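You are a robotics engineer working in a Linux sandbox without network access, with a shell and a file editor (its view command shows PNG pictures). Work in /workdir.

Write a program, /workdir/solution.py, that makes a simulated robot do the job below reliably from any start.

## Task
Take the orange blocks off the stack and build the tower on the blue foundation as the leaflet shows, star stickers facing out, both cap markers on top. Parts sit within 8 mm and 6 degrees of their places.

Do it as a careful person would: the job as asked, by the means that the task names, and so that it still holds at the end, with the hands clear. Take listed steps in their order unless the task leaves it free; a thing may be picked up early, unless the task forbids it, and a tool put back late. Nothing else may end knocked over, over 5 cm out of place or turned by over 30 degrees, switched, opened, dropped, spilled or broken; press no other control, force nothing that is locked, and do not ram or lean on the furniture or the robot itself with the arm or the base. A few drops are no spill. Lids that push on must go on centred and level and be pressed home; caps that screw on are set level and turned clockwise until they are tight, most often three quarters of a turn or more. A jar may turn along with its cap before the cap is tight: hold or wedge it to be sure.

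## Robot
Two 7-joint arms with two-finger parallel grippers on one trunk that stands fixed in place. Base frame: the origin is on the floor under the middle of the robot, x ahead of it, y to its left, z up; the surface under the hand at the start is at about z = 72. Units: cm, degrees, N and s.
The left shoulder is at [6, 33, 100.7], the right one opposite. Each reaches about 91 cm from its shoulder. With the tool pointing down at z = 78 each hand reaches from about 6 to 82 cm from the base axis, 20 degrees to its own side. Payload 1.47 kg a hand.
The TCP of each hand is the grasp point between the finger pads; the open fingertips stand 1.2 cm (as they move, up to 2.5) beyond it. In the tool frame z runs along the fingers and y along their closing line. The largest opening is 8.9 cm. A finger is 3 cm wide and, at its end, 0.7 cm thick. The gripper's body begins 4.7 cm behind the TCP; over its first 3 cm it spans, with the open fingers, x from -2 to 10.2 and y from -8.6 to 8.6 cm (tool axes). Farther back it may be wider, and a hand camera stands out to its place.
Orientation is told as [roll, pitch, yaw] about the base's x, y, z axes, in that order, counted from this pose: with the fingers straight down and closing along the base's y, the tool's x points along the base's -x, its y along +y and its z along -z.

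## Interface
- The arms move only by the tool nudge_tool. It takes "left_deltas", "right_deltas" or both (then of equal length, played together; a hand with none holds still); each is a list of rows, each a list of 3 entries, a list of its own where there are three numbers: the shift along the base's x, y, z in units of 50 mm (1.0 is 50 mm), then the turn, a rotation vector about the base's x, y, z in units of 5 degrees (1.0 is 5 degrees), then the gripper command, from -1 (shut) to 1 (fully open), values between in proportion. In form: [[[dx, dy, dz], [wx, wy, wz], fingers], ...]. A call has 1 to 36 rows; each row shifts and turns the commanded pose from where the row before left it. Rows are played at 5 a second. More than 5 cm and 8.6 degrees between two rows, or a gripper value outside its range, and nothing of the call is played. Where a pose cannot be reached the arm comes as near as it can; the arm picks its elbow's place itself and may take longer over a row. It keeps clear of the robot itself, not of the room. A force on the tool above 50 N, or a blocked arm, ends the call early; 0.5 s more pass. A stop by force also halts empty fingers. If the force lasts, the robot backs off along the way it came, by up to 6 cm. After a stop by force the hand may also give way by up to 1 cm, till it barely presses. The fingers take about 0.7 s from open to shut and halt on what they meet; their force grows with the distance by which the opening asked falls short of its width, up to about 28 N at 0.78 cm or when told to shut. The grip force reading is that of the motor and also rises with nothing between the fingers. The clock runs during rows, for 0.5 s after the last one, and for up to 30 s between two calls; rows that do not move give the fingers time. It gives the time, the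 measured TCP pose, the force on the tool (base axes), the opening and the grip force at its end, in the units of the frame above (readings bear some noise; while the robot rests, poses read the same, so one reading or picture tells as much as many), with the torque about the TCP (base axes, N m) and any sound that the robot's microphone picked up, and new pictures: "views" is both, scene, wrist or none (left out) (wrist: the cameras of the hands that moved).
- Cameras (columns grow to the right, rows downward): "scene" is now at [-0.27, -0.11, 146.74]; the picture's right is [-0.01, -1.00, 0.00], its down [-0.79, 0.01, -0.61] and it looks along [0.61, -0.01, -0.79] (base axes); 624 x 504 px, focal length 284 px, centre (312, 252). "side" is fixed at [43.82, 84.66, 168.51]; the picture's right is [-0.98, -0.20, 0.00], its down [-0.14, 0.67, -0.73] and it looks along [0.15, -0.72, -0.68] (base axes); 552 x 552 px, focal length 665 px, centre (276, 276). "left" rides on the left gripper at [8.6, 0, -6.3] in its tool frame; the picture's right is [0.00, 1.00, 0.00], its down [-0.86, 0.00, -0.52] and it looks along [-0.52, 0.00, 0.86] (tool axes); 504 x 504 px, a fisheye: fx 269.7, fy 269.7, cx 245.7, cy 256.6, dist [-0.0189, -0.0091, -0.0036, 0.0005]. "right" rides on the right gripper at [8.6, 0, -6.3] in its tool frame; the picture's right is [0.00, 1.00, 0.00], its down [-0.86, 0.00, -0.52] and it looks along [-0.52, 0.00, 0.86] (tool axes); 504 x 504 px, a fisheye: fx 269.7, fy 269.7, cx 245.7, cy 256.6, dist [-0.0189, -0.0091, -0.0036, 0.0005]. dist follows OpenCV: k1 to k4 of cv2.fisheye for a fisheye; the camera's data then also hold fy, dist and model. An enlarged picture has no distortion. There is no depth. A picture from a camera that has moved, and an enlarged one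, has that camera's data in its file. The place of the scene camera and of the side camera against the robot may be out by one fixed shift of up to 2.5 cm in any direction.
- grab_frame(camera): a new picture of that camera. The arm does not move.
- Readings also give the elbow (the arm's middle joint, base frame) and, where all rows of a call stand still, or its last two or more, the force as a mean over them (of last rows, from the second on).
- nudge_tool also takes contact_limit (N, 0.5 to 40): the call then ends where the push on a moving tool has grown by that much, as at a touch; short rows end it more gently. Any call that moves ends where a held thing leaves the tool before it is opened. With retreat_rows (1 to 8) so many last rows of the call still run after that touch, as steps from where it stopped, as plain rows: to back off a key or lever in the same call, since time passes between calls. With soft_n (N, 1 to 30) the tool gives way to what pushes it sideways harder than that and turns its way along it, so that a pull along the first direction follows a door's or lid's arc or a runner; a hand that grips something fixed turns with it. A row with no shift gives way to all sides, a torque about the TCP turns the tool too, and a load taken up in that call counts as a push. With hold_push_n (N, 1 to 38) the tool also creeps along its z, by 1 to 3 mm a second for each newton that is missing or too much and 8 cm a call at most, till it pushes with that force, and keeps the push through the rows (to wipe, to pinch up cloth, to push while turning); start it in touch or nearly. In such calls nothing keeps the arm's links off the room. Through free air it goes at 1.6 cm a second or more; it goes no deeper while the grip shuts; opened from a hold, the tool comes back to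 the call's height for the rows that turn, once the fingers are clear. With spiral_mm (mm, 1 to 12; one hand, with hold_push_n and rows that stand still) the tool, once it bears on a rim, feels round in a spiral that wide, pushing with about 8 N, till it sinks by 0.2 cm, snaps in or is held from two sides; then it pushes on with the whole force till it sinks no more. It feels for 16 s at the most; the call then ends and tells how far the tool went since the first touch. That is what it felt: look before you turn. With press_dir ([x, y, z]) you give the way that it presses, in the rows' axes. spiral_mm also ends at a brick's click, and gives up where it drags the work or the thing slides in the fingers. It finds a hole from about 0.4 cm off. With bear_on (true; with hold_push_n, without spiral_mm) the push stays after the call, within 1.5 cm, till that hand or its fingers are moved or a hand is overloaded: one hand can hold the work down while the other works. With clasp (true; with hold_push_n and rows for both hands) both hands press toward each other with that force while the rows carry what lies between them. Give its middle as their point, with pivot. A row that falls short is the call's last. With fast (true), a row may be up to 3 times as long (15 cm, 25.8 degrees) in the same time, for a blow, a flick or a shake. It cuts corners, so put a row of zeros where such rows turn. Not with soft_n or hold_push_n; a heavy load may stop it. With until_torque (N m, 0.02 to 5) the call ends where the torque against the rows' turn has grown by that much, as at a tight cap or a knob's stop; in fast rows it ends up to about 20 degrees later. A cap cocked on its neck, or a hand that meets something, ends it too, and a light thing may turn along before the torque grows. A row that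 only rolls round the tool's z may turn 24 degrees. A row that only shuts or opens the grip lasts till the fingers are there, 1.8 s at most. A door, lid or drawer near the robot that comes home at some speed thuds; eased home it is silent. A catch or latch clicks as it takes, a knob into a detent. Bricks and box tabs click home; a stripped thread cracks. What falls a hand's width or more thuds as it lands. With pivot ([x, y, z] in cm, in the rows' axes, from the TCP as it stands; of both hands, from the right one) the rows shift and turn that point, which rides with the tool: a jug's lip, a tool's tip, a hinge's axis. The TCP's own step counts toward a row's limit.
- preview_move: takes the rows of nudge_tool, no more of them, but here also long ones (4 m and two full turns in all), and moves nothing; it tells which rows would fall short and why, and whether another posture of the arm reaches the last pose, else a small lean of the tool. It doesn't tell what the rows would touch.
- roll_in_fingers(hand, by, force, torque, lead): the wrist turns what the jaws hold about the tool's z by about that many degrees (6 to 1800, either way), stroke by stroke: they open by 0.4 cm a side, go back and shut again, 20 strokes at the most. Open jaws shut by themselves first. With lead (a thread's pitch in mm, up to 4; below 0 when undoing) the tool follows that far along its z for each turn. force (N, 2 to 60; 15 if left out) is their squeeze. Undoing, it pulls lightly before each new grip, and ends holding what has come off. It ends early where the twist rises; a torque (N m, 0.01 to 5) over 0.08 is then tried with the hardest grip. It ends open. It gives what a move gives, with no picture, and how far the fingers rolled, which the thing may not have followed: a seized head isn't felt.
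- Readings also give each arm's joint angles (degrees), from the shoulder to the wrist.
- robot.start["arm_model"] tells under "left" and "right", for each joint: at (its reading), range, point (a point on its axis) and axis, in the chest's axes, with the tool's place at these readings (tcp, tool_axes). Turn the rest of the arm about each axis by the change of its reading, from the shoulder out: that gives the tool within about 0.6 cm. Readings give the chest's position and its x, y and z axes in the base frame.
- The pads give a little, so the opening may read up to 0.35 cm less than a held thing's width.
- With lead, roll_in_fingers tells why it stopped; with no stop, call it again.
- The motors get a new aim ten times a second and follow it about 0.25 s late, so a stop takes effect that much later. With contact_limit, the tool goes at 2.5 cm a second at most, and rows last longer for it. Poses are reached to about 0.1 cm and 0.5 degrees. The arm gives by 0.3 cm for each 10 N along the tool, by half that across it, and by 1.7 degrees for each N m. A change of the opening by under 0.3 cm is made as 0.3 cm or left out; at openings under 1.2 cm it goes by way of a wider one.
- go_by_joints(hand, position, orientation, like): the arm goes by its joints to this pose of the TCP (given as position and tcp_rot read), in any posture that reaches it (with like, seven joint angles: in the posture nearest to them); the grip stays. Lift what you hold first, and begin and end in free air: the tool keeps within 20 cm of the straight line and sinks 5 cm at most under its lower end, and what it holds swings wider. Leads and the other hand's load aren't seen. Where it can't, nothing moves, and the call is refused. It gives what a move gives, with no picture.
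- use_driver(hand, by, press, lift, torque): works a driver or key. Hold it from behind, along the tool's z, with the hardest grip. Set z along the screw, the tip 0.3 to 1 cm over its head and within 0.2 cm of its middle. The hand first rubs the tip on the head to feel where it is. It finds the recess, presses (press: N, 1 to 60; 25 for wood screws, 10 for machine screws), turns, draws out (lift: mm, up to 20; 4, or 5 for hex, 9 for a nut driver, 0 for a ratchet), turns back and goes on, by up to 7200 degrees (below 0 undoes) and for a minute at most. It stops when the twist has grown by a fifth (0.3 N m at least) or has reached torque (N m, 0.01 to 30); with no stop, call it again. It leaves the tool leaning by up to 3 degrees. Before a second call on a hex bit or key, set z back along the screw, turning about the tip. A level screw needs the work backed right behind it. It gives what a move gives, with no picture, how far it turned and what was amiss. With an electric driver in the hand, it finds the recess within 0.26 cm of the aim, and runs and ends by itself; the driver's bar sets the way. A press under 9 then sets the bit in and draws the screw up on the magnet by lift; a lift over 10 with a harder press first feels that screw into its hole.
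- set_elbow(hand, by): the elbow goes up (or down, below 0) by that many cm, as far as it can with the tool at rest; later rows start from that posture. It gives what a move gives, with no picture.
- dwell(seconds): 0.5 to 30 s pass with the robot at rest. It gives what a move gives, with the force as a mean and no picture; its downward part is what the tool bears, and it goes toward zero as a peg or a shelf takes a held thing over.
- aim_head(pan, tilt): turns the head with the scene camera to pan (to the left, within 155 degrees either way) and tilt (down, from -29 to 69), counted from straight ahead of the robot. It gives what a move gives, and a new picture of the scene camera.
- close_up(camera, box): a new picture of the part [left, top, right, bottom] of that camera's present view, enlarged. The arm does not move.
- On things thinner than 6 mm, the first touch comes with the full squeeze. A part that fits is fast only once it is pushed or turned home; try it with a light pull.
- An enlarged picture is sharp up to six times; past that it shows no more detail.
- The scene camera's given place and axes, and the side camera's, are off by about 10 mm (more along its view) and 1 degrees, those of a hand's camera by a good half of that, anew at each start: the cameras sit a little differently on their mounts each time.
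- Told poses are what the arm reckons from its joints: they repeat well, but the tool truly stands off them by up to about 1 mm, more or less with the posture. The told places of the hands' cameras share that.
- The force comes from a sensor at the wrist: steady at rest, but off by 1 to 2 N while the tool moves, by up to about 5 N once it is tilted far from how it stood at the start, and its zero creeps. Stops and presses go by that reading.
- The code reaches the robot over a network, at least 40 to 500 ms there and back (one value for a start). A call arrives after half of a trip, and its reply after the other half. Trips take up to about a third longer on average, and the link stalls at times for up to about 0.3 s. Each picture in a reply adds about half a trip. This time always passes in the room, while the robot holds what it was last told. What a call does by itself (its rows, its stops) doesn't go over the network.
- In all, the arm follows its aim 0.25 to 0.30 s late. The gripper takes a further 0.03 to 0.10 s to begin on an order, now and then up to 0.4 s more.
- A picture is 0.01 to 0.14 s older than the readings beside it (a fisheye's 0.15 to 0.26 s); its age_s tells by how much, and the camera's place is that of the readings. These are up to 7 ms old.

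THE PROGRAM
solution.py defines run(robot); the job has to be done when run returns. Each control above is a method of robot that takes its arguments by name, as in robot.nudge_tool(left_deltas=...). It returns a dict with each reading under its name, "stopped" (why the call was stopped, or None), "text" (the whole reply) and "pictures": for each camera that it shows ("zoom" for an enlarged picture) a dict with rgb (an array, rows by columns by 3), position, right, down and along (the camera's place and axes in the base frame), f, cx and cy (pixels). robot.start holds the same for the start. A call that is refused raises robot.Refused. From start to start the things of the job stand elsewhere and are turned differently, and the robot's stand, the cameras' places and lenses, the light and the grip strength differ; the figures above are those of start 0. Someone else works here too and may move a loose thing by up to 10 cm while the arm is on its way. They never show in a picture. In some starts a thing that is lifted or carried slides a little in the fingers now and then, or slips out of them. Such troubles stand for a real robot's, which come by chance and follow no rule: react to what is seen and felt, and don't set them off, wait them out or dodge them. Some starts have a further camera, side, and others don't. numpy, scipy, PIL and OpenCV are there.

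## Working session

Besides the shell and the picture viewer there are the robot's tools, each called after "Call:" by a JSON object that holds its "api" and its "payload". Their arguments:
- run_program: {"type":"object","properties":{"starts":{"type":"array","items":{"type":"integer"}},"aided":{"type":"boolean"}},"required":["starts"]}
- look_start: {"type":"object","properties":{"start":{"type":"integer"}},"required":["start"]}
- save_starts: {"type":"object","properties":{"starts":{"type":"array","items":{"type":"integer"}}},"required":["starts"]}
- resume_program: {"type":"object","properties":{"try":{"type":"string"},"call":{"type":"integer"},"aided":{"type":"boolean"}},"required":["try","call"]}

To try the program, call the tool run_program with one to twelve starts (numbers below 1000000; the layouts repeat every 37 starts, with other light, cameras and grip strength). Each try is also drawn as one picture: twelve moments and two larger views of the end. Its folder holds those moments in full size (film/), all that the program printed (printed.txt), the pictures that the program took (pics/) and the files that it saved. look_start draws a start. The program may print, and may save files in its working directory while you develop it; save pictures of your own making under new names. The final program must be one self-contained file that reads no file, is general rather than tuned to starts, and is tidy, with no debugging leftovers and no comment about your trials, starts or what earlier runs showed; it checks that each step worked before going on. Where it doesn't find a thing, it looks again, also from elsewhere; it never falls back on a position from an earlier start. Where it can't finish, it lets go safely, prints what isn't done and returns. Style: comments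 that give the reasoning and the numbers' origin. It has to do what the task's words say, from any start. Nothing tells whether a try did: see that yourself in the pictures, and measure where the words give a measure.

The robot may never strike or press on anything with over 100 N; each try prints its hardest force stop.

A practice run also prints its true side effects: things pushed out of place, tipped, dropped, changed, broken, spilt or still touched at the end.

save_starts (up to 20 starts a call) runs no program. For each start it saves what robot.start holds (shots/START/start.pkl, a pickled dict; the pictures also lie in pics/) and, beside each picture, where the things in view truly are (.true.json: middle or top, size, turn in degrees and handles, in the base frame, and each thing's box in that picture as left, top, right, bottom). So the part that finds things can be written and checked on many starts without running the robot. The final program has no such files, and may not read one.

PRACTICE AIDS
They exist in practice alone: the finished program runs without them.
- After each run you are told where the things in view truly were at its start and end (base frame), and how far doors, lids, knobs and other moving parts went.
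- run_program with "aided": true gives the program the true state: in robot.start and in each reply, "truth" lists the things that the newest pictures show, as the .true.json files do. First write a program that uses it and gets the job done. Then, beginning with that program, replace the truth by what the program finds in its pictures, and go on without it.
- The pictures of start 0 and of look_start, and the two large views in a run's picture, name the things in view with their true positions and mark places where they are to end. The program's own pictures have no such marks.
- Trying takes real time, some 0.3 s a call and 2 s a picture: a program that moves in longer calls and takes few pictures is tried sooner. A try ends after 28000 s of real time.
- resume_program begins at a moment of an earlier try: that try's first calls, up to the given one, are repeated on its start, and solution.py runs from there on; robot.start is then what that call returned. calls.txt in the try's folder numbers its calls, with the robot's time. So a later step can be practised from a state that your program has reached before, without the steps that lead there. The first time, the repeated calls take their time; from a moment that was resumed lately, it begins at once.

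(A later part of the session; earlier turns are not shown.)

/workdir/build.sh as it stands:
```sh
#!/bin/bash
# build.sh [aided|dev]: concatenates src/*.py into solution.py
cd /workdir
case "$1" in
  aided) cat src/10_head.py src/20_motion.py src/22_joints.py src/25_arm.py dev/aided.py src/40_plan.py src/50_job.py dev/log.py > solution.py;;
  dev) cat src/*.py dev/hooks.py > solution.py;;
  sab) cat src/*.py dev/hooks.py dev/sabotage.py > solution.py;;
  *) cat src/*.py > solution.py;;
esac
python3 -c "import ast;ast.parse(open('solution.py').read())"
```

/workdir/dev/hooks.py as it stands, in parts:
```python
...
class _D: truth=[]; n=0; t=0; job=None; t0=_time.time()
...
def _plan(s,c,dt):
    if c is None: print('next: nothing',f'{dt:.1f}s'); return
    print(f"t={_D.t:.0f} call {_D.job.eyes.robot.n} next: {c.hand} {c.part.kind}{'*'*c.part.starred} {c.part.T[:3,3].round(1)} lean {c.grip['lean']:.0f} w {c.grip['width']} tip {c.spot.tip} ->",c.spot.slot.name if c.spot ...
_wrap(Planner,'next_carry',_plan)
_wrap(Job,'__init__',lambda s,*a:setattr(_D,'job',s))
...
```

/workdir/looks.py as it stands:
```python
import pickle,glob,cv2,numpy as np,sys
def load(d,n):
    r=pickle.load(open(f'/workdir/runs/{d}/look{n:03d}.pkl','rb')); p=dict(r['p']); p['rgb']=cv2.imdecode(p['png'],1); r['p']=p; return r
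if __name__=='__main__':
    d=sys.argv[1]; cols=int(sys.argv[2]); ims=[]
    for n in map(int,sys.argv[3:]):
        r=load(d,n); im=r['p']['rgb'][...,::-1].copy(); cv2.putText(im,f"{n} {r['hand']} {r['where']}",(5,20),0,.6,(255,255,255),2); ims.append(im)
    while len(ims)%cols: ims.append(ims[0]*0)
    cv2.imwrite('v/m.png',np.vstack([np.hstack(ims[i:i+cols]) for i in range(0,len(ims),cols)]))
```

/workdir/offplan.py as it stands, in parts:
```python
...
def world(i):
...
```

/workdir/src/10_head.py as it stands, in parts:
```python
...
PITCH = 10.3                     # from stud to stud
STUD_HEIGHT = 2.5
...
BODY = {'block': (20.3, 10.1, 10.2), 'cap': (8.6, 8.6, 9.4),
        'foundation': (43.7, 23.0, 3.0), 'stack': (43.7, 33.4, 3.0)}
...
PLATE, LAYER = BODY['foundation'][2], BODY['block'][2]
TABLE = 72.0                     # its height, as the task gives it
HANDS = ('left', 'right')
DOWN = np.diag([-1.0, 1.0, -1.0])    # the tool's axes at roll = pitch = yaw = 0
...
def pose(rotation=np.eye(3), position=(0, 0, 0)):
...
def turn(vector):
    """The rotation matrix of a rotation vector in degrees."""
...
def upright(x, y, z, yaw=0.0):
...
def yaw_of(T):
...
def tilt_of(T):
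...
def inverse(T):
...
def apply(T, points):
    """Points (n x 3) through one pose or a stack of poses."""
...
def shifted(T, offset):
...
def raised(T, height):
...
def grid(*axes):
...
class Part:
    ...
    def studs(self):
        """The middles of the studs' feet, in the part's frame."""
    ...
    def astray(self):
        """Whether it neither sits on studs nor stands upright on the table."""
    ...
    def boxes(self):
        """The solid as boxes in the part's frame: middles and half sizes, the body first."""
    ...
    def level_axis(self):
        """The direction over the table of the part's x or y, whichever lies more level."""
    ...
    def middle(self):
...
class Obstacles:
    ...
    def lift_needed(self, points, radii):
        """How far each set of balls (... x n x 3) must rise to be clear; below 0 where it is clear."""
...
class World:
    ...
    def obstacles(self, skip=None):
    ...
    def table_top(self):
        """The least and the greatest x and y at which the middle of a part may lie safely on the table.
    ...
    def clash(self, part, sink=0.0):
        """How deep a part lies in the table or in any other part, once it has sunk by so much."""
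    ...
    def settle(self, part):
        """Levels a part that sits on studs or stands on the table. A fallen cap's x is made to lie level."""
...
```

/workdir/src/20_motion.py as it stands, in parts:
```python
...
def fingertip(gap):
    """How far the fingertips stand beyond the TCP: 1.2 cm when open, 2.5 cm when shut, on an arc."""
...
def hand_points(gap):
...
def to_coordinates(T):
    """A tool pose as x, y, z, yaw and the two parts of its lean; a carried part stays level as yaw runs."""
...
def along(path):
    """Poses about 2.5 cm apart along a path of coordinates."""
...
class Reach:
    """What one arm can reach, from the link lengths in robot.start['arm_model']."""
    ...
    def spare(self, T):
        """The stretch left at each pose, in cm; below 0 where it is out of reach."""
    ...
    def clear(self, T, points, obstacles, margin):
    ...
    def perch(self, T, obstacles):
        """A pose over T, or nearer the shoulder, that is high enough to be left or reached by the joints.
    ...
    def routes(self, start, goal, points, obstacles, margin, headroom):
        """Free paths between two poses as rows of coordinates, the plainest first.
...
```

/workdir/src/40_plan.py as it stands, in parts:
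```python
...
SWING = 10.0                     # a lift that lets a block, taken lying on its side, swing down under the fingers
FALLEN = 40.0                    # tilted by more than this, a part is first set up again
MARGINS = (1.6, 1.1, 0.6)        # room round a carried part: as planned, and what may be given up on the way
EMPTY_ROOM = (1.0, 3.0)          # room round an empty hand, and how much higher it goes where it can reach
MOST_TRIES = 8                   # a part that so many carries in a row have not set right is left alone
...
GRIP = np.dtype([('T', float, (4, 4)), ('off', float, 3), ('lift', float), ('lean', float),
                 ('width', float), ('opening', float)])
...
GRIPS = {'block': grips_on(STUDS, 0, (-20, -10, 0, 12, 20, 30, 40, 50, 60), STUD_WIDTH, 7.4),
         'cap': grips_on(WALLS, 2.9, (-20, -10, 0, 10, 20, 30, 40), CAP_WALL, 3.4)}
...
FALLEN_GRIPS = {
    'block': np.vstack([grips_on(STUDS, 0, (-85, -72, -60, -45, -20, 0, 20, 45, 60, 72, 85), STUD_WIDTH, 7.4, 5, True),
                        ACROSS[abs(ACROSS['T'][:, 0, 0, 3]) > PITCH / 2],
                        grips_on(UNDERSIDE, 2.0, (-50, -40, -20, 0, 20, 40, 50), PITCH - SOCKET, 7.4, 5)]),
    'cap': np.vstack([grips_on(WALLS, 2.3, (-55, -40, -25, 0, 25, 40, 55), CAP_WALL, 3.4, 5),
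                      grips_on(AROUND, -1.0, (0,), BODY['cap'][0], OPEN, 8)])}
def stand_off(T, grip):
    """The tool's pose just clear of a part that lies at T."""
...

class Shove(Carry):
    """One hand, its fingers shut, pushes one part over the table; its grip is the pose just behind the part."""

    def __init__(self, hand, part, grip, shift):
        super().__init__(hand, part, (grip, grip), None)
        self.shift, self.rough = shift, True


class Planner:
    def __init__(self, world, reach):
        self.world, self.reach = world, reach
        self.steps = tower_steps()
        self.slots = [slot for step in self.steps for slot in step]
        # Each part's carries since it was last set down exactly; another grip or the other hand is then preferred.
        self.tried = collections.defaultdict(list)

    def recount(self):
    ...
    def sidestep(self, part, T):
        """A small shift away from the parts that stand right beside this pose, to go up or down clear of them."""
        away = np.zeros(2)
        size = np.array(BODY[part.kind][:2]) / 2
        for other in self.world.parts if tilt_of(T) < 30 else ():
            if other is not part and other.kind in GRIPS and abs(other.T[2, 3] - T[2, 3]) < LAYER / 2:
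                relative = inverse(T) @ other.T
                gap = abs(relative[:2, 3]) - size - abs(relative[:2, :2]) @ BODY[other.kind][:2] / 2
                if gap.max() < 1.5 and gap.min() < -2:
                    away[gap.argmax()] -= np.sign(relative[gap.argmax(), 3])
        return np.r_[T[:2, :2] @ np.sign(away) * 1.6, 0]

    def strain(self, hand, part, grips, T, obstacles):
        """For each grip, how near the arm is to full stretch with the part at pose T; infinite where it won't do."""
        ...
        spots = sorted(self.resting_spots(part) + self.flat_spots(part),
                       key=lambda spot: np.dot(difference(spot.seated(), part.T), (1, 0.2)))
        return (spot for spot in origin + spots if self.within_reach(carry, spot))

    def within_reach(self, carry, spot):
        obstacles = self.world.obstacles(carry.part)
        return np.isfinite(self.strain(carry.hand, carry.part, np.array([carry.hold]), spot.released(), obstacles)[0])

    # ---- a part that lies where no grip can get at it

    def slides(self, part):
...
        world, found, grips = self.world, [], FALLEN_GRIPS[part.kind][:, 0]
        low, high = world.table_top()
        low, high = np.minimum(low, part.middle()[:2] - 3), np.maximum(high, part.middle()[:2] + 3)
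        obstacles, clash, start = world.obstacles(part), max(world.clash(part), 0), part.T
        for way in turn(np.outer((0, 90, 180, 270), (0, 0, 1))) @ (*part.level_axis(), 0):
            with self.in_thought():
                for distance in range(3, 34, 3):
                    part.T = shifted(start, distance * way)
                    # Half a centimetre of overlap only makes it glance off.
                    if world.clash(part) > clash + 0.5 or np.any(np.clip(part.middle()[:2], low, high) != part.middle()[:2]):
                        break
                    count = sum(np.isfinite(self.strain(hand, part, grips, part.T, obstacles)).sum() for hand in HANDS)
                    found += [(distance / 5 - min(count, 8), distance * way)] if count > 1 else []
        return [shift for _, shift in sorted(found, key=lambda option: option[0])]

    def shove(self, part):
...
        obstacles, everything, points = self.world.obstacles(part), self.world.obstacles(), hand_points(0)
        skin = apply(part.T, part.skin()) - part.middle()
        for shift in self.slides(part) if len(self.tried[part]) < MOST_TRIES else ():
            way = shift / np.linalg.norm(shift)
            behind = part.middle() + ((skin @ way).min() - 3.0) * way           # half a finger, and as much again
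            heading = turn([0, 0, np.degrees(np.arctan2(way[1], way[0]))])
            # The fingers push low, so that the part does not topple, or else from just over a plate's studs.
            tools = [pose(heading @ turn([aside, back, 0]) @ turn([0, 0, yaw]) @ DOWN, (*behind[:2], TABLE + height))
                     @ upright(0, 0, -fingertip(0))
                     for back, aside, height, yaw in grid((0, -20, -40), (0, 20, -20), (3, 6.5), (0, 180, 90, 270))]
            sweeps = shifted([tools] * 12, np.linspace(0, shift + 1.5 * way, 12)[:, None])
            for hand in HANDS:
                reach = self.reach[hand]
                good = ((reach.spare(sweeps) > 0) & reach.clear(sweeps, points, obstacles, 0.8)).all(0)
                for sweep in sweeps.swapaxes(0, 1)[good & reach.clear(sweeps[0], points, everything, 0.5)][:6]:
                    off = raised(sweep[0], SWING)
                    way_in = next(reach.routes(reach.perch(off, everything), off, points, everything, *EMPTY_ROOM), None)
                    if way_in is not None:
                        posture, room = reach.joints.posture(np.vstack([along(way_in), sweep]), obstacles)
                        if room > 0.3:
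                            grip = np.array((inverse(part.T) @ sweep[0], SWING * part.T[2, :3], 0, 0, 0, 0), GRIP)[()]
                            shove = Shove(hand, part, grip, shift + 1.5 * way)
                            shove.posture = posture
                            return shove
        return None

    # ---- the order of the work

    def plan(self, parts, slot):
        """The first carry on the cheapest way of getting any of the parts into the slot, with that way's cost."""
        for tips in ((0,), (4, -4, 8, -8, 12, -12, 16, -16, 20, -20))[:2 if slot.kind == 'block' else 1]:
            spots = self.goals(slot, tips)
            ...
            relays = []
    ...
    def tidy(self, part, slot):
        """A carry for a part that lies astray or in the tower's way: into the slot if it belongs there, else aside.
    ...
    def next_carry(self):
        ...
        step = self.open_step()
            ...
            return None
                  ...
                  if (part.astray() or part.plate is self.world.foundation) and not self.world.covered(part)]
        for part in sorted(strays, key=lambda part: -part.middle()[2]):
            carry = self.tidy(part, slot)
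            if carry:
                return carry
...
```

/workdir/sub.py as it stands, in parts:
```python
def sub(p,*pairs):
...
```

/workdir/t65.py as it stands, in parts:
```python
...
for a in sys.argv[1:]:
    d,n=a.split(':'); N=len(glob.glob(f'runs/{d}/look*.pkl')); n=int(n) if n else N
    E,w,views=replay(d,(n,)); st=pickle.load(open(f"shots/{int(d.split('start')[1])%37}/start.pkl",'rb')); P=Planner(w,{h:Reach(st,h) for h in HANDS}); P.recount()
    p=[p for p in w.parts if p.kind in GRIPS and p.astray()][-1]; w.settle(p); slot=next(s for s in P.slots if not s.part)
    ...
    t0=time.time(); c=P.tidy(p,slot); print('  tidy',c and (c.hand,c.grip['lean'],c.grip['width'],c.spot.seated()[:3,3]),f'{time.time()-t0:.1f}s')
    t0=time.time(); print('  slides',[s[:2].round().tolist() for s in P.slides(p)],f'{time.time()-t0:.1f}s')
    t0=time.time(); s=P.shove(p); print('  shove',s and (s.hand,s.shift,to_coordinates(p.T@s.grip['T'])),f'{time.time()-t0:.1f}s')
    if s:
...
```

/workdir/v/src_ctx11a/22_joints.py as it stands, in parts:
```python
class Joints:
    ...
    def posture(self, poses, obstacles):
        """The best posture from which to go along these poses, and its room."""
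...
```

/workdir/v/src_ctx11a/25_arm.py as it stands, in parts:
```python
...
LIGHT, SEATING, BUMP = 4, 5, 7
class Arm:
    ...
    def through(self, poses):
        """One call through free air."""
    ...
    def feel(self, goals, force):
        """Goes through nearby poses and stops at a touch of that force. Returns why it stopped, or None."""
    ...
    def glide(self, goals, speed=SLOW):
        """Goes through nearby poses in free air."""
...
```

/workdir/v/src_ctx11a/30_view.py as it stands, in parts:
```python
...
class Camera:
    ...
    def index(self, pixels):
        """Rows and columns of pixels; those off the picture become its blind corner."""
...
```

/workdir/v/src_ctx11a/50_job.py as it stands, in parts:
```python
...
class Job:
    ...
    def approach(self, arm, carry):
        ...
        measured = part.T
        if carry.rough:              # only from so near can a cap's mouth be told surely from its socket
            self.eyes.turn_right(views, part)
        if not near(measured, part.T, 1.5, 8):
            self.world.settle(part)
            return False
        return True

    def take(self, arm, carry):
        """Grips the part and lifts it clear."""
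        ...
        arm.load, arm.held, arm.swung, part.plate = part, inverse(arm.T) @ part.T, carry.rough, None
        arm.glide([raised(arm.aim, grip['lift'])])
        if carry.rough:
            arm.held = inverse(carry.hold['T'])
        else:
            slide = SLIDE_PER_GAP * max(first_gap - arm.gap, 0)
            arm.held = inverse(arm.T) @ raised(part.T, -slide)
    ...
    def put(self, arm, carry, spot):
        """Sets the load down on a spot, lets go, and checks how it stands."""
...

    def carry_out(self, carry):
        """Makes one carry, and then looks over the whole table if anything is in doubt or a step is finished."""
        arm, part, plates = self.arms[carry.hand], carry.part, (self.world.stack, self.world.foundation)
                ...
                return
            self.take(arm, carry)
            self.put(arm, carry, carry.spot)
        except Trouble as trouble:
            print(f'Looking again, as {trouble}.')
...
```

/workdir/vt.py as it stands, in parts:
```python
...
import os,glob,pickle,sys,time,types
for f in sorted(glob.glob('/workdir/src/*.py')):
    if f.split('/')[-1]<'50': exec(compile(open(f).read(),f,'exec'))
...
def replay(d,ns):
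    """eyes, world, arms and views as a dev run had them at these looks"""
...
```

```bash
cd /workdir && export OMP_NUM_THREADS=1 && cat > /tmp/d4.py <<'E'
import sys; sys.path.insert(0,'/workdir')
from vt import *
for a in sys.argv[1:]:
    d,n=a.split(':'); N=len(glob.glob(f'runs/{d}/look*.pkl')); n=int(n) if n else N
    E,w,views=replay(d,(n,)); st=pickle.load(open(f"shots/{int(d.split('start')[1])%37}/start.pkl",'rb')); P=Planner(w,{h:Reach(st,h) for h in HANDS}); P.recount()
    p=[p for p in w.parts if p.kind in GRIPS and p.astray()][-1]; w.settle(p); o=w.obstacles(p); G=FALLEN_GRIPS[p.kind][:,0]; T0=p.T
    print(a,p.middle(),p.level_axis(),[(q.kind,q.T[:3,3].round(),round(yaw_of(q.T))) for q in w.parts if q.plate is None or q.plate is w.stack])
    for way in turn(np.outer((0, 90, 180, 270), (0, 0, 1))) @ (*p.level_axis(), 0):
        out=[]
        for dist in range(3,34,3):
            p.T=shifted(T0,dist*way); out.append(f"{w.clash(p):.1f}/{sum(np.isfinite(P.strain(h,p,G,p.T,o)).sum() for h in HANDS)}")
        print('  ',way,' '.join(out))
E
python3 /tmp/d4.py 024_start440: 024_start441:23 024_start442: 024_start438: 023_start427: 024_start443:
```

```text
024_start440: [64.02  0.25 78.93] [1.   0.01] [('stack', array([56., 21., 72.]), 8), ('foundation', array([ 67., -18.,  72.]), 0), ('cap', array([ 37., -36.,  72.]), -68), ('cap', array([ 59., -39.,  72.]), -120), ('leaflet', array([ 77., -68.,  72.]), 1), ('block', array([64.,  5., 77.]), 1)]
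   [1.   0.01 0.  ] 0.0/0 0.0/0 0.0/0 0.0/0 0.0/0 0.0/0 0.0/0 0.0/0 0.0/0 0.0/0 0.0/0
   [-0.01  1.    0.  ] 2.0/3 1.6/5 4.0/11 3.1/15 3.2/16 2.9/18 3.2/18 3.6/18 2.8/20 3.7/22 3.6/23
   [-1.   -0.01  0.  ] 0.0/0 0.0/0 0.9/0 0.6/0 0.6/0 1.2/4 2.0/8 1.7/22 2.1/22 0.1/26 0.1/38
   [ 0.01 -1.    0.  ] 2.9/0 4.5/0 4.6/0 4.6/0 4.6/0 3.5/0 4.0/0 4.0/1 4.1/2 4.0/4 3.3/10
024_start441:23 [23.1  17.14 82.31] [ 0.23 -0.97] [('stack', array([54., 24., 72.]), 10), ('block', array([46., 12., 75.]), 10), ('block', array([44., 22., 75.]), 9), ('block', array([42., 32., 75.]), 10), ('block', array([66., 15., 75.]), 10), ('block', array([64., 26., 75.]), 10), ('block', array([62., 36., 75.]), 10), ('block', array([42., 32., 85.]), 9), ('block', array([64., 25., 85.]), 10), ('block', array([62., 36., 85.]), 10), ('foundation', array([ 49., -14.,  72.]), -167), ('cap', array([ 64., -37.,  72.]), 86), ('cap', array([ 58., -50.,  72.]), 62), ('leaflet', array([ 81., -54.,  72.]), -2), ('block', array([28., 18., 82.]), 165)]
   [ 0.23 -0.97  0.  ] 0.0/0 0.0/0 0.0/0 0.0/0 0.0/0 0.0/0 1.1/0 1.0/0 1.0/0 1.8/0 1.6/0
   [0.97 0.23 0.  ] 0.0/0 1.5/0 2.9/0 4.1/0 3.6/2 3.4/4 3.8/2 3.6/0 3.4/0 3.5/0 4.4/0
   [-0.23  0.97  0.  ] 0.0/0 0.0/0 0.0/0 0.0/0 0.0/0 0.0/0 0.0/0 0.0/0 0.0/0 0.0/0 0.0/0
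   [-0.97 -0.23  0.  ] 0.0/0 0.0/0 0.0/0 0.0/0 0.0/0 0.0/0 0.0/0 0.0/0 0.0/0 0.0/0 0.0/0
024_start442: [59.76 14.33 78.9 ] [ 0.99 -0.14] [('stack', array([61., 35., 72.]), -3), ('foundation', array([52., -4., 72.]), -23), ('cap', array([ 56., -30.,  72.]), 52), ('cap', array([ 39., -36.,  72.]), -137), ('leaflet', array([ 82., -46.,  72.]), 1), ('block', array([60., 19., 77.]), -8)]
   [ 0.99 -0.14  0.  ] 0.0/3 0.0/3 0.0/1 0.0/1 0.0/2 0.0/1 0.0/0 0.0/0 0.0/0 0.0/0 0.0/0
   [0.14 0.99 0.  ] 2.1/4 1.4/9 2.3/11 3.6/14 3.1/16 3.3/16 3.2/16 3.5/16 2.3/18 3.6/20 4.0/21
   [-0.99  0.14  0.  ] 0.6/1 1.3/1 2.1/0 2.8/0 2.6/0 1.8/0 2.5/0 2.3/0 3.0/5 1.7/13 0.1/12
   [-0.14 -0.99  0.  ] 2.8/0 3.5/0 4.6/0 4.5/0 4.0/0 4.7/0 4.6/0 4.6/0 4.6/5 4.4/7 4.1/11
024_start438: [42.28 12.27 77.05] [0.98 0.22] [('stack', array([55., 38., 72.]), 13), ('block', array([47., 26., 75.]), 12), ('block', array([67., 31., 75.]), 12), ('foundation', array([64., -7., 72.]), -2), ('cap', array([ 31., -15.,  72.]), -143), ('cap', array([ 43., -41.,  72.]), -93), ('leaflet', array([ 75., -43.,  72.]), -10), ('block', array([41., 17., 77.]), 13)]
   [0.98 0.22 0.  ] 0.1/0 0.1/0 0.1/0 0.1/0 0.1/0 0.1/0 0.1/1 0.1/1 0.1/0 0.1/1 0.1/1
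   [-0.22  0.98  0.  ] 2.2/0 3.4/6 3.8/8 3.7/8 4.4/0 3.8/0 4.6/1 4.5/3 3.0/0 4.2/0 3.2/5
   [-0.98 -0.22  0.  ] 0.1/0 0.1/10 0.1/8 0.1/7 0.1/14 0.1/14 0.1/14 0.1/12 0.1/9 0.1/7 0.1/6
   [ 0.22 -0.98  0.  ] 1.4/0 3.0/0 3.7/0 4.6/0 4.1/0 3.6/0 4.0/0 3.7/3 4.6/12 3.7/12 3.2/13
023_start427: [66.64 12.99 79.09] [1.   0.02] [('stack', array([60., 35., 72.]), -6), ('foundation', array([ 68., -15.,  72.]), -88), ('cap', array([ 40., -23.,  72.]), -32), ('cap', array([ 42., -45.,  72.]), 12), ('leaflet', array([ 93., -54.,  72.]), 0), ('block', array([67., 17., 76.]), 1)]
   [1.   0.02 0.  ] 0.1/2 0.1/1 0.2/1 0.6/1 0.6/0 0.1/0 0.0/0 0.0/0 0.0/0 0.0/0 0.0/0
   [-0.02  1.    0.  ] 2.0/4 1.8/8 3.6/13 3.6/16 2.8/18 3.3/21 2.9/23 3.2/23 2.3/24 3.6/25 3.6/25
   [-1.   -0.02  0.  ] 0.0/2 0.0/2 0.0/11 0.0/13 0.0/29 0.0/32 0.0/34 0.0/48 0.0/48 0.0/48 0.0/44
   [ 0.02 -1.    0.  ] 2.8/0 3.8/0 3.7/0 2.4/0 3.8/0 4.8/0 3.8/0 3.4/0 4.1/0 4.6/0 2.6/0
024_start443: [56.85 11.05 78.98] [1.   0.08] [('stack', array([54., 32., 72.]), 9), ('foundation', array([65., -9., 72.]), -9), ('cap', array([ 64., -38.,  72.]), -29), ('cap', array([ 44., -44.,  72.]), 29), ('leaflet', array([ 85., -50.,  72.]), 7), ('block', array([57., 14., 75.]), 4)]
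   [1.   0.08 0.  ] 0.0/14 0.0/13 0.0/13 0.0/13 0.0/11 0.0/7 0.0/7 0.0/6 0.0/2 0.0/0 0.0/0
   [-0.08  1.    0.  ] 1.6/16 1.6/19 2.1/28 1.6/34 2.2/34 2.0/34 2.9/30 3.3/34 2.7/34 3.6/34 3.7/32
   [-1.   -0.08  0.  ] 0.2/12 0.0/13 0.3/20 0.5/25 0.3/26 0.3/28 0.5/34 0.0/32 0.2/40 0.4/38 0.0/33
   [ 0.08 -1.    0.  ] 2.2/5 3.4/0 4.5/0 4.3/0 4.4/0 4.3/0 5.0/0 4.5/0 3.9/0 4.6/4 4.2/9
```

```bash
cd /workdir && export OMP_NUM_THREADS=1 && python3 - <<'E'
from sub import sub,cut
s=open('src/40_plan.py').read()
a=s.index("    # ---- a part that lies where no grip can get at it"); b=s.index("    # ---- the order of the work")
s=s[:a]+'''    # ---- a part that lies where no grip can get at it

    def slides(self, part):
        """Shifts along or across a part over free table, the best first: short ones that open it to many grips."""
        obstacles, grips, found = self.world.obstacles(part), FALLEN_GRIPS[part.kind][:, 0], []
        low, high = np.sort([*self.world.table_top(), part.middle()[:2]], 0)[::2]
        # What grazes the part by less than 2 cm only makes it glance off or roll a little.
        core = apply(part.T, part.skin() - 2 * np.sign(part.skin() - part.boxes()[0][0]))
        for way in turn(np.outer((0, 90, 180, 270), (0, 0, 1))) @ (*part.level_axis(), 0):
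            for distance in range(3, 34, 3):
                T, middle = shifted(part.T, distance * way), (part.middle() + distance * way)[:2]
                if obstacles.lift_needed(core + distance * way, 0.0) > 0 or any(middle < low) or any(middle > high):
                    break
                count = sum(np.isfinite(self.strain(hand, part, grips, T, obstacles)).sum() for hand in HANDS)
                found += [(distance / 5 - min(count, 8), way, distance)] if count > 1 else []
        return [slide[1:] for slide in sorted(found, key=lambda slide: slide[0])]

    def shoves(self, part):
        """Ways for a hand to bring about those shifts, with the poses that it goes through. Upright hands go first."""
        skin = apply(part.T, part.skin()) - part.middle()
        # The fingers push low, so that the part does not topple, or else from just over a plate's studs.
        stances = grid((0, -20, -40), (0, 20, -20), (3.0, PLATE + STUD_HEIGHT + 1), (0, 180, 90, 270))
        for way, distance in self.slides(part):
            x, y, _ = part.middle() + ((skin @ way).min() - 1.5 - RUN_UP) * way          # a finger is 3 cm wide
            behind = upright(x, y, TABLE, np.degrees(np.arctan2(way[1], way[0])))
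            tools = [behind @ pose(turn([aside, back, 0]) @ turn([0, 0, yaw]) @ DOWN, (0, 0, height)) @
                     upright(0, 0, -fingertip(0)) for back, aside, height, yaw in stances]
            sweeps = shifted([tools] * 12, np.linspace(0, (distance + RUN_UP) * way, 12)[:, None])
            for hand, reach in self.reach.items():
                good = (reach.spare(sweeps) > 0) & reach.clear(sweeps, hand_points(0), self.world.obstacles(part), 0.8)
                good = good.all(0) & reach.clear(sweeps[0], hand_points(0), self.world.obstacles(), 0.5)
                yield from ((Shove(hand, part, sweep), sweep) for sweep in sweeps.swapaxes(0, 1)[good][:4])

    def dislodge(self, part):
        """A push that brings a part out to where it can be picked up, if there is one."""
        obstacles = self.world.obstacles()
        for shove, sweep in itertools.islice(self.shoves(part), 30 * (len(self.tried[part]) < MOST_TRIES)):
            reach, off = self.reach[shove.hand], stand_off(part.T, shove.grip)
            for way in itertools.islice(
                    reach.routes(reach.perch(off, obstacles), off, hand_points(0), obstacles, *EMPTY_ROOM), 1):
                shove.posture, room = reach.joints.posture(np.vstack([along(way), sweep]), obstacles)
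                if room > 0.3:
                    return shove
        return None

'''+s[b:]
a=s.index("class Shove(Carry)"); b=s.index("class Planner")
s=s[:a]+'''class Shove(Carry):
    """One hand, its fingers shut, pushes one part over the table. Its grip is the pose just behind the part."""

    def __init__(self, hand, part, sweep):
        grip = np.array((inverse(part.T) @ sweep[0], SWING * part.T[2, :3], SWING, 0, 0, 0), GRIP)[()]
        super().__init__(hand, part, (grip, grip), None)
        self.shift = (sweep[-1] - sweep[0])[:3, 3]


'''+s[b:]
open('src/40_plan.py','w').write(s)
sub('src/40_plan.py',
("""MARGINS = ""","""RUN_UP = 1.5                     # fingers that are to push a part come down this far from it
MARGINS = """),
("""        for part in sorted(strays, key=lambda part: -part.middle()[2]):
            carry = self.tidy(part, slot)
""","""        for part in sorted(strays, key=lambda part: -part.middle()[2]):
            carry = self.tidy(part, slot) or (self.dislodge(part) if part.astray() else None)
"""))
sub('src/50_job.py',
("""    def carry_out(self, carry):
""","""    def push(self, arm, shove):
        \"\"\"Pushes a part along till it is there or catches on something, and takes the fingers away from it.\"\"\"
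        part, start = shove.part, shove.part.T @ shove.grip['T']
        if not arm.feel([stand_off(part.T, shove.grip), start], BUMP):
            arm.feel([shifted(start, shove.shift)], BUMP)
            back = shifted(arm.aim, -RUN_UP * shove.shift / np.linalg.norm(shove.shift))
            part.T = shifted(part.T, (back - start)[:3, 3])
            arm.glide([back])
        arm.glide([raised(arm.aim, SWING)])

    def carry_out(self, carry):
"""),
("""            self.take(arm, carry)
            self.put(arm, carry, carry.spot)
""","""            if isinstance(carry, Shove):
                self.push(arm, carry)
            else:
                self.take(arm, carry)
                self.put(arm, carry, carry.spot)
"""))
sub('t65.py',("[s[:2].round().tolist() for s in P.slides(p)]","[(s*l)[:2].round().tolist() for s,l in P.slides(p)]"),("P.shove(p)","P.dislodge(p)"))
sub('dev/hooks.py',("""    if c is None: print('next: nothing',f'{dt:.1f}s'); return
""","""    if c is None: print('next: nothing',f'{dt:.1f}s'); return
    if c.spot is None: print(f"t={_D.t:.0f} call {_D.job.eyes.robot.n} next: SHOVE {c.hand} {c.part.kind}",c.part.middle().round(1),c.shift.round(1),to_coordinates(c.part.T@c.grip['T']).round(),f'{dt:.1f}s'); return
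"""))
E
python3 t65.py 024_start443: 024_start442: 024_start438: 024_start440: 023_start427: | cut -c1-200
```

```text
024_start443: block [56.85 11.05 78.98] tilt 30 table (array([ 33.34, -47.13]), array([85.08, 48.36])) clash 0.14006902752835693
  tidy ('left', np.float64(60.0), np.float64(5.3), array([ 33.34, -19.13,  72.  ])) 6.0s
  slides [[3.0, 0.0], [-0.0, 3.0], [-3.0, -0.0], [6.0, 0.0], [-6.0, -0.0], [9.0, 1.0], [-9.0, -1.0], [12.0, 1.0], [-12.0, -1.0], [15.0, 1.0], [-15.0, -1.0], [-18.0, -1.0], [-21.0, -2.0], [18.0, 1.0], 
  shove ('left', array([4.49, 0.34, 0.  ]), array([43.69, 10.05, 81.  ,  4.33,  0.  , -0.  ])) 0.2s
  then ('left', np.float64(-45.0), np.float64(5.3), array([ 33.34, -19.13,  72.  ]))
024_start442: block [59.76 14.33 78.9 ] tilt 63 table (array([ 30.85, -42.86]), array([80.53, 50.08])) clash 0.19897448417957264
  tidy None 4.8s
  slides [[3.0, -0.0], [6.0, -1.0], [15.0, -2.0]] 0.1s
  shove ('right', array([ 4.45, -0.64,  0.  ]), array([ 46.04,  17.16,  80.7 ,  -8.22, -20.  , -20.  ])) 0.2s
  then ('left', np.float64(-85.0), np.float64(5.3), array([ 30.85, -18.86,  72.  ]))
024_start438: block [42.28 12.27 77.05] tilt 89 table (array([ 32.76, -40.26]), array([83.64, 56.24])) clash 0.09740651231145137
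  tidy None 0.6s
  slides [[-6.0, -1.0], [-9.0, -2.0]] 0.1s
  shove ('left', array([-7.32, -1.64,  0.  ]), array([  55.12,   15.14,   77.5 , -167.39,    0.  ,    0.  ])) 0.2s
  then ('right', np.float64(72.0), np.float64(5.3), array([32.76,  3.74, 72.  ]))
024_start440: block [64.02  0.25 78.93] tilt 64 table (array([ 35.14, -64.67]), array([85.61, 37.66])) clash 0.048794312779698146
  tidy None 2.9s
  slides [] 0.1s
  shove None 0.1s
023_start427: block [66.64 12.99 79.09] tilt 58 table (array([ 39.7 , -50.55]), array([89.54, 50.51])) clash 0.18597536892596622
  tidy ('left', np.float64(-85.0), np.float64(5.3), array([39.7 ,  9.45, 72.  ])) 0.3s
  slides [[-9.0, -0.0], [-12.0, -0.0], [-15.0, -0.0], [-18.0, -0.0], [-21.0, -0.0], [-24.0, -1.0], [3.0, 0.0], [-3.0, -0.0], [-6.0, -0.0]] 0.2s
  shove ('left', array([4.5 , 0.09, 0.  ]), array([53.46, 12.71, 81.  ,  1.19, -0.  ,  0.  ])) 0.5s
  then ('left', np.float64(-85.0), np.float64(5.3), array([39.7 ,  9.45, 72.  ]))
```

```bash
cd /workdir && export OMP_NUM_THREADS=1 && cat > /tmp/d5.py <<'E'
import sys; sys.path.insert(0,'/workdir')
from vt import *
for a in sys.argv[1:]:
    d,n=a.split(':'); N=len(glob.glob(f'runs/{d}/look*.pkl')); n=int(n) if n else N
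    E,w,views=replay(d,(n,)); st=pickle.load(open(f"shots/{int(d.split('start')[1])%37}/start.pkl",'rb')); P=Planner(w,{h:Reach(st,h) for h in HANDS}); P.recount()
    p=[p for p in w.parts if p.kind in GRIPS and p.astray()][-1]; w.settle(p); o=w.obstacles(p)
    core = apply(p.T, p.skin() - 2 * np.sign(p.skin() - p.boxes()[0][0])); way=-np.r_[p.level_axis(),0]
    for dist in range(0,34,3):
        nd=o.lift_needed((core+dist*way)[:,None],0.); print(dist,nd.max().round(1),(core+dist*way)[nd.argmax()])
E
python3 /tmp/d5.py 024_start440: 024_start442:
```

```text
0 -2.7 [72.11  1.8  74.73]
3 -2.7 [69.11  1.76 74.73]
6 -2.7 [66.11  1.72 74.73]
9 -2.4 [46.82  2.67 77.37]
12 -2.4 [43.82  2.64 77.37]
15 -2.3 [44.88  2.65 77.33]
18 0.1 [37.81  1.36 74.92]
21 -2.3 [43.    2.63 77.28]
24 -2.2 [44.06  2.64 77.23]
27 -2.2 [45.12  2.65 77.19]
30 0.2 [38.05  1.36 74.78]
33 -2.2 [39.12  2.58 77.19]
0 -2.8 [68.03 14.54 74.78]
3 -2.8 [65.06 14.97 74.78]
6 -2.8 [62.09 15.4  74.78]
9 -2.6 [42.2  12.68 77.59]
12 -2.2 [40.19 19.81 77.22]
15 14.0 [39.11 12.27 81.44]
18 17.8 [37.31 13.39 77.59]
21 14.0 [39.4  12.23 81.44]
24 14.0 [40.39 12.09 81.44]
27 14.0 [37.42 12.51 81.44]
30 17.8 [37.54 13.35 77.58]
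33 -2.8 [35.36 19.26 74.78]
```

```bash
cd /workdir && export OMP_NUM_THREADS=1 && python3 - <<'E'
from sub import sub
sub('src/40_plan.py',
("""        # What grazes the part by less than 2 cm only makes it glance off or roll a little.
""","""        # What grazes the part by less than 2 cm only makes it glance off, or roll and ride up a little.
"""),
("""                if obstacles.lift_needed(core + distance * way, 0.0) > 0 or any(middle < low) or any(middle > high):
""","""                if obstacles.lift_needed(core + distance * way, 0.0) > 0.5 or any(middle < low) or any(middle > high):
"""),
("if count > 1 else []","if count > 1 and distance > 3 else []"))
E
python3 t65.py 024_start442: 024_start440: | cut -c1-200; for r in 438 440 442 443; do echo $r $(ls runs/024_start$r/look*.pkl | wc -l); tail -12 runs/024_start$r/out.txt | cut -c1-150; done; ls /workdir; ls runs/024_start440 | grep -v look
```

```text
024_start442: block [59.76 14.33 78.9 ] tilt 63 table (array([ 30.85, -42.86]), array([80.53, 50.08])) clash 0.19897448417957264
  tidy None 4.8s
  slides [[6.0, -1.0], [15.0, -2.0]] 0.1s
  shove ('right', array([ 7.42, -1.07,  0.  ]), array([ 46.04,  17.16,  80.7 ,  -8.22, -20.  , -20.  ])) 0.2s
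  then None
024_start440: block [64.02  0.25 78.93] tilt 64 table (array([ 35.14, -64.67]), array([85.61, 37.66])) clash 0.048794312779698146
  tidy None 2.9s
  slides [[-0.0, 6.0], [-21.0, -0.0], [-24.0, -0.0], [-27.0, -0.0], [-18.0, -0.0]] 0.1s
  shove None 0.4s
438 124
   [112] confirm foundation ok err -0.17 0.10 -0.05 yaw -0.4 tilt 0/0 0.71/49 grp 0.82 1.4s
   [112] grip ok err 0.09 -0.12 -0.03 yaw 0.4 tilt 0/0 0.83/67 grp 0.83 gap 5.25 0.4s
      touch 1.92 above goal; stopped in row 17 (right hand): the force on the tool change
   [114] confirm block ok err -0.01 -0.09 0.05 yaw 0.4 tilt 0/0 0.93/64 grp 0.84 1.2s
next: nothing 0.8s
   [124] review, missing [] 9.8s
       foundation [64.3 -6.9 72. ] err -0.17 0.07 -0.05 yaw -0.4 tilt 0/0 on None  
       block [41.2 17.3 77.1] err 0.07 -0.03 0.09 yaw 3.6 tilt 90/90 on None astray [90.  9. 11.]
next: nothing 0.8s
Not done: step 4, block 1; step 5, back starred block; step 5, front starred block; step 6, back cap; step 6, front cap.
done t 836 real 1569 looks 124
verdict [0.17, 0.28, 0.18, 0.25, 0.27, 0.3, 10.49, 0.3, 38.52, 46.74, 45.63, 50.75] [False, False]
440 310
Looking again, as sabotage.
   [300] review, missing [] 16.1s
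       foundation [ 66.7 -17.6  72. ] err -0.17 -0.10 -0.05 yaw 0.1 tilt 0/0 on None  
       block [63.9  4.8 76.7] err -0.05 -0.07 0.18 yaw -0.3 tilt 64/64 on None astray [64.  1.  0.]
next: nothing 2.8s
   [310] review, missing [] 10.8s
       foundation [ 66.7 -17.6  72. ] err -0.17 -0.10 -0.05 yaw 0.1 tilt 0/0 on None  
       block [63.9  4.8 76.6] err -0.10 -0.08 0.14 yaw -0.4 tilt 64/64 on None astray [64.  0.  1.]
next: nothing 3.1s
Not done: step 5, front starred block; step 6, back cap; step 6, front cap.
done t 1834 real 3490 looks 310
verdict [0.07, 0.21, 0.31, 0.31, 0.19, 0.25, 0.21, 0.25, 10.45, 0.25, 39.56, 43.02] [True, False]
442 128
Looking again, as sabotage.
   [118] review, missing [] 21.9s
       foundation [52.4 -3.6 72. ] err -0.16 0.09 -0.05 yaw 0.4 tilt 0/0 on None  
       block [60.4 18.8 76.6] err -0.10 0.13 0.07 yaw -0.2 tilt 63/62 on None astray [63. -5. -7.]
next: nothing 5.9s
   [128] review, missing [] 11.3s
       foundation [52.4 -3.6 72. ] err -0.16 0.09 -0.05 yaw 0.4 tilt 0/0 on None  
       block [60.3 18.8 76.7] err -0.17 0.12 0.19 yaw -0.2 tilt 63/62 on None astray [63. -4. -8.]
next: nothing 5.0s
Not done: step 5, front starred block; step 6, back cap; step 6, front cap.
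done t 788 real 1550 looks 128
verdict [0.31, 0.29, 0.14, 0.15, 0.3, 0.35, 0.19, 0.28, 0.32, 10.24, 47.8, 39.04] [True, False]
443 196
Looking again, as sabotage.
   [186] review, missing [] 16.0s
       foundation [64.7 -9.2 72. ] err -0.16 0.17 -0.05 yaw 0.3 tilt 0/0 on None  
       block [56.7 13.6 74.6] err -0.01 0.02 0.06 yaw 0.3 tilt 30/30 on None astray [30.  1.  4.]
next: nothing 4.9s
   [196] review, missing [] 9.4s
       foundation [64.7 -9.2 72. ] err -0.16 0.17 -0.05 yaw 0.3 tilt 0/0 on None  
       block [56.7 13.6 74.6] err 0.01 0.03 0.04 yaw 0.3 tilt 30/30 on None astray [30.  1.  4.]
next: nothing 4.7s
Not done: step 5, front starred block; step 6, back cap; step 6, front cap.
done t 1196 real 2253 looks 196
verdict [0.26, 0.29, 0.15, 0.33, 0.35, 0.43, 0.24, 0.31, 0.46, 10.46, 48.18, 40.87] [True, False]
build.sh
dev
exp
iksim.py
looks.py
mkres.py
mock0.py
mont.py
offfall.py
offplan.py
ortho.py
pics
reach.py
runs
sheet.py
shots
showlog.py
slips.py
solution.py
src
start0
sub.py
summ.py
t1.py
t10.py
t11.py
t12.py
t13.py
t14.py
t14b.py
t14c.py
t15.py
t2.py
t20.py
t21.py
t22.py
t23.py
t24.py
t25.py
t26.py
t27.py
t28.py
t3.py
t30.py
t31.py
t32.py
t33.py
t34.py
t35.py
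t36.py
t37.py
t38.py
t39.py
t3b.py
t4.py
t40.py
t41.py
t42.py
t43.py
t44.py
t5.py
t50.py
t51.py
t52.py
t53.py
t54.py
t6.py
t60.py
t61.py
t62.py
t63.py
t64.py
t65.py
t7.py
t8.py
t9.py
truth.py
v
vt.py
calls.txt
film
film.png
log.jsonl
out.txt
pics
printed.txt
solution.py
```

```bash
cd /workdir && export OMP_NUM_THREADS=1 && python3 - <<'E'
from sub import sub
sub('src/40_plan.py',
("""        # The fingers push low, so that the part does not topple, or else from just over a plate's studs.
        stances = grid((0, -20, -40), (0, 20, -20), (3.0, PLATE + STUD_HEIGHT + 1), (0, 180, 90, 270))
""","""        # The fingers push low, so that the part does not topple, or else from over a plate's studs or near its top.
        heights = (3.0, PLATE + STUD_HEIGHT + 1, part.middle()[2] + skin[:, 2].max() - 3 - TABLE)
        stances = grid(heights, (0, -20, 20, -40, 30), (0, 20, -20), (0, 180, 90, 270))
"""),
("for back, aside, height, yaw in stances]","for height, back, aside, yaw in stances]"),
("""        \"\"\"A small shift away from the parts that stand right beside this pose, to go up or down clear of them.\"\"\"
        away = np.zeros(2)
        size = np.array(BODY[part.kind][:2]) / 2
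        for other in self.world.parts if tilt_of(T) < 30 else ():
""","""        \"\"\"A small shift away from the parts that stand right beside this pose, to go up or down clear of them.

        A fallen block swings half its width beyond its studs as it is lifted, so it needs more room on that side.
        \"\"\"
        if tilt_of(T) > 30:
            beyond = apply(T, grid([-PITCH, 0, PITCH], [0], [LAYER + 7])) * (1, 1, 0) + (0, 0, T[2, 3] + 5)
            walled = part.kind == 'block' and self.world.obstacles(part).lift_needed(beyond, 2.0) > 0
            return walled * T[:3, 2] * (-7, -7, 0)
        away = np.zeros(2)
        size = np.array(BODY[part.kind][:2]) / 2
        for other in self.world.parts:
"""))
sub('src/50_job.py',
("""        arm.glide([raised(arm.aim, grip['lift'])])
        if carry.rough:
            arm.held = inverse(carry.hold['T'])
        else:
""","""        if carry.rough:
            arm.glide([shifted(arm.aim, sidestep + (0, 0, grip['lift']))])
            arm.held = inverse(carry.hold['T'])
        else:
            arm.glide([raised(arm.aim, grip['lift'])])
"""))
E
python3 t65.py 024_start442: 024_start440: 024_start443: 023_start427: 024_start438:| cut -c1-200; head -5 runs/024_start440/calls.txt; cat looks.py | head -20
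```

```text
024_start442: block [59.76 14.33 78.9 ] tilt 63 table (array([ 30.85, -42.86]), array([80.53, 50.08])) clash 0.19897448417957264
  tidy None 5.0s
  slides [[6.0, -1.0], [15.0, -2.0]] 0.1s
  shove ('left', array([ 7.42, -1.07,  0.  ]), array([ 46.87,  17.06,  85.07, 171.78,  20.  ,  -0.  ])) 0.3s
  then ('left', np.float64(-72.0), np.float64(5.3), array([ 30.85, -18.86,  72.  ]))
024_start440: block [64.02  0.25 78.93] tilt 64 table (array([ 35.14, -64.67]), array([85.61, 37.66])) clash 0.048794312779698146
  tidy None 4.1s
  slides [[-0.0, 6.0], [-21.0, -0.0], [-24.0, -0.0], [-27.0, -0.0], [-18.0, -0.0]] 0.2s
  shove ('left', array([-22.5 ,  -0.29,   0.  ]), array([ 76.4 ,   1.25,  85.02, -89.26,  20.  , -20.  ])) 0.7s
  then ('left', np.float64(72.0), np.float64(5.3), array([ 35.14, -12.67,  72.  ]))
024_start443: block [56.85 11.05 78.98] tilt 30 table (array([ 33.34, -47.13]), array([85.08, 48.36])) clash 0.14006902752835693
  tidy ('left', np.float64(-45.0), np.float64(5.3), array([ 33.34, -15.13,  72.  ])) 5.9s
  slides [[6.0, 0.0], [-6.0, -0.0], [9.0, 1.0], [-9.0, -1.0], [12.0, 1.0], [-12.0, -1.0], [15.0, 1.0], [-15.0, -1.0], [-18.0, -1.0], [-21.0, -2.0], [18.0, 1.0], [21.0, 2.0], [24.0, 2.0], [27.0, 2.0]] 
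  shove ('left', array([7.48, 0.57, 0.  ]), array([ 42.84,   9.99,  77.35,   4.33,   0.  , -20.  ])) 0.3s
  then ('left', np.float64(-45.0), np.float64(5.3), array([ 33.34, -19.13,  72.  ]))
023_start427: block [66.64 12.99 79.09] tilt 58 table (array([ 39.7 , -50.55]), array([89.54, 50.51])) clash 0.18597536892596622
  tidy ('left', np.float64(-85.0), np.float64(5.3), array([39.7 ,  9.45, 72.  ])) 0.4s
  slides [[-0.0, 6.0], [-9.0, -0.0], [-12.0, -0.0], [-15.0, -0.0], [-18.0, -0.0], [-21.0, -0.0], [-24.0, -1.0], [-6.0, -0.0]] 0.2s
  shove ('left', array([-10.5 ,  -0.22,   0.  ]), array([  78.96,   13.24,   85.47, -178.81,    0.  ,   20.  ])) 0.4s
  then ('left', np.float64(50.0), np.float64(5.3), array([39.7 ,  9.45, 72.  ]))
024_start438: block [42.28 12.27 77.05] tilt 89 table (array([ 32.76, -40.26]), array([83.64, 56.24])) clash 0.09740651231145137
  tidy None 0.7s
  slides [[-6.0, -1.0], [-9.0, -2.0]] 0.2s
  shove ('left', array([-7.32, -1.64,  0.  ]), array([  55.12,   15.14,   77.5 , -167.39,    0.  ,    0.  ])) 0.3s
  then ('right', np.float64(72.0), np.float64(5.3), array([32.76,  3.74, 72.  ]))
1 3.1 s go_by_joints
2 6.2 s go_by_joints
3 6.2 s grab_frame
4 11.2 s go_by_joints
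5 11.3 s grab_frame
import pickle,glob,cv2,numpy as np,sys
def load(d,n):
    r=pickle.load(open(f'/workdir/runs/{d}/look{n:03d}.pkl','rb')); p=dict(r['p']); p['rgb']=cv2.imdecode(p['png'],1); r['p']=p; return r
if __name__=='__main__':
    d=sys.argv[1]; cols=int(sys.argv[2]); ims=[]
    for n in map(int,sys.argv[3:]):
        r=load(d,n); im=r['p']['rgb'][...,::-1].copy(); cv2.putText(im,f"{n} {r['hand']} {r['where']}",(5,20),0,.6,(255,255,255),2); ims.append(im)
    while len(ims)%cols: ims.append(ims[0]*0)
    cv2.imwrite('v/m.png',np.vstack([np.hstack(ims[i:i+cols]) for i in range(0,len(ims),cols)]))
```

```bash
cd /workdir && export OMP_NUM_THREADS=1 && grep -n "review\|next\|SABOT" runs/024_start438/out.txt | cut -c1-140 | tail -12; python3 mkres.py 024_start438 124 4; tail -4 runs/024_start438/calls.txt
```

```text
29:t=348 call 142 next: left block [62.4 50.7 85.2] lean 0 w 5.3 tip 0 -> step 2, block 2 1.2s
35:t=411 call 160 next: left block [42.1 46.6 85.2] lean 20 w 5.3 tip 0 -> step 2, block 3 1.2s
41:t=456 call 178 next: right block [44.7 36.1 75. ] lean 40 w 5.3 tip 0 -> step 2, block 4 1.7s
47:   [80] review, missing [] 9.3s
50:t=557 call 224 next: left block [64.8 40.3 75. ] lean 50 w 5.3 tip 0 -> step 3, block 2 2.0s
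56:t=603 call 241 next: left block [42.3 46.3 75. ] lean 0 w 5.3 tip 0 -> step 3, block 1 1.0s
62:   [102] review, missing [] 13.1s
65:t=683 call 281 next: left block [62.6 50.7 75. ] lean 0 w 5.3 tip 0.0 -> ('rest', array([46.9, 25.9, 85.2]), 0) 3.2s
71:t=734 call 298 next: right block [47.  25.8 85.2] lean 20 w 5.3 tip 0 -> step 4, block 2 1.4s
77:next: nothing 0.8s
78:   [124] review, missing [] 9.8s
81:next: nothing 0.8s
call 340
342 836.2 s go_by_joints
343 836.6 s grab_frame
344 837.1 s grab_frame
345 837.5 s grab_frame
```

Call:
{"api": "resume_program", "payload": {"try": "024_start438", "call": 340, "aided": true}}

```text
start 438: the program ran to its end; ended at 1089 s after 97 calls; force stops 0; side effects: none; picture: runs/025_start438/film.png
truly, at the start (base frame, cm): foundation plate middle [64.5, -6.9, 74.8], turned 178.0 degrees; practice block middle [44.7, 36.2, 91.5], turned -77.0 degrees; practice block middle [64.8, 40.7, 91.5], turned -77.0 degrees; practice block middle [42.4, 46.3, 91.5], turned -77.0 degrees; practice block middle [62.6, 50.8, 91.5], turned -77.0 degrees; practice block middle [44.7, 36.2, 81.3], turned -77.0 degrees; practice block middle [64.8, 40.7, 81.3], turned -77.0 degrees; practice block middle [42.4, 46.3, 81.3], turned -77.0 degrees; practice block middle [62.6, 50.8, 81.3], turned -77.0 degrees; starred practice block middle [46.9, 26.2, 81.3], turned -77.0 degrees; starred practice block middle [67.1, 30.7, 81.3], turned -77.0 degrees; cap marker middle [31.5, -14.6, 76.7], turned 37.0 degrees; cap marker middle [42.5, -40.9, 76.7], turned -93.0 degrees
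truly, at the end (base frame, cm): foundation plate middle [64.5, -7.0, 74.8], turned 178.0 degrees; practice block middle [32.8, 3.7, 78.3], turned 0.0 degrees; practice block middle [48.9, -6.5, 81.3], turned 178.0 degrees; practice block middle [69.8, -7.1, 81.3], turned 178.0 degrees; practice block middle [59.1, -6.7, 81.3], turned 178.0 degrees; practice block middle [79.9, -7.3, 81.3], turned 178.0 degrees; practice block middle [74.7, -2.1, 91.5], turned -92.0 degrees; practice block middle [54.2, -1.3, 91.5], turned -92.0 degrees; practice block middle [74.4, -12.3, 91.5], turned -93.0 degrees; starred practice block middle [72.8, 12.0, 78.3], turned -90.0 degrees; starred practice block middle [67.1, 30.7, 81.3], turned -77.0 degrees; cap marker middle [31.5, -14.6, 76.7], turned 37.0 degrees; cap marker middle [42.5, -40.9, 76.7], turned -93.0 degrees
Not done: step 4, block 1; step 5, back starred block; step 5, front starred block; step 6, back cap; step 6, front cap.
done t 1087 real 1278 looks 36
verdict [0.17, 0.28, 0.18, 0.25, 0.27, 0.3, 10.49, 0.3, 28.42, 34.71, 45.63, 50.75] [False, False]
```

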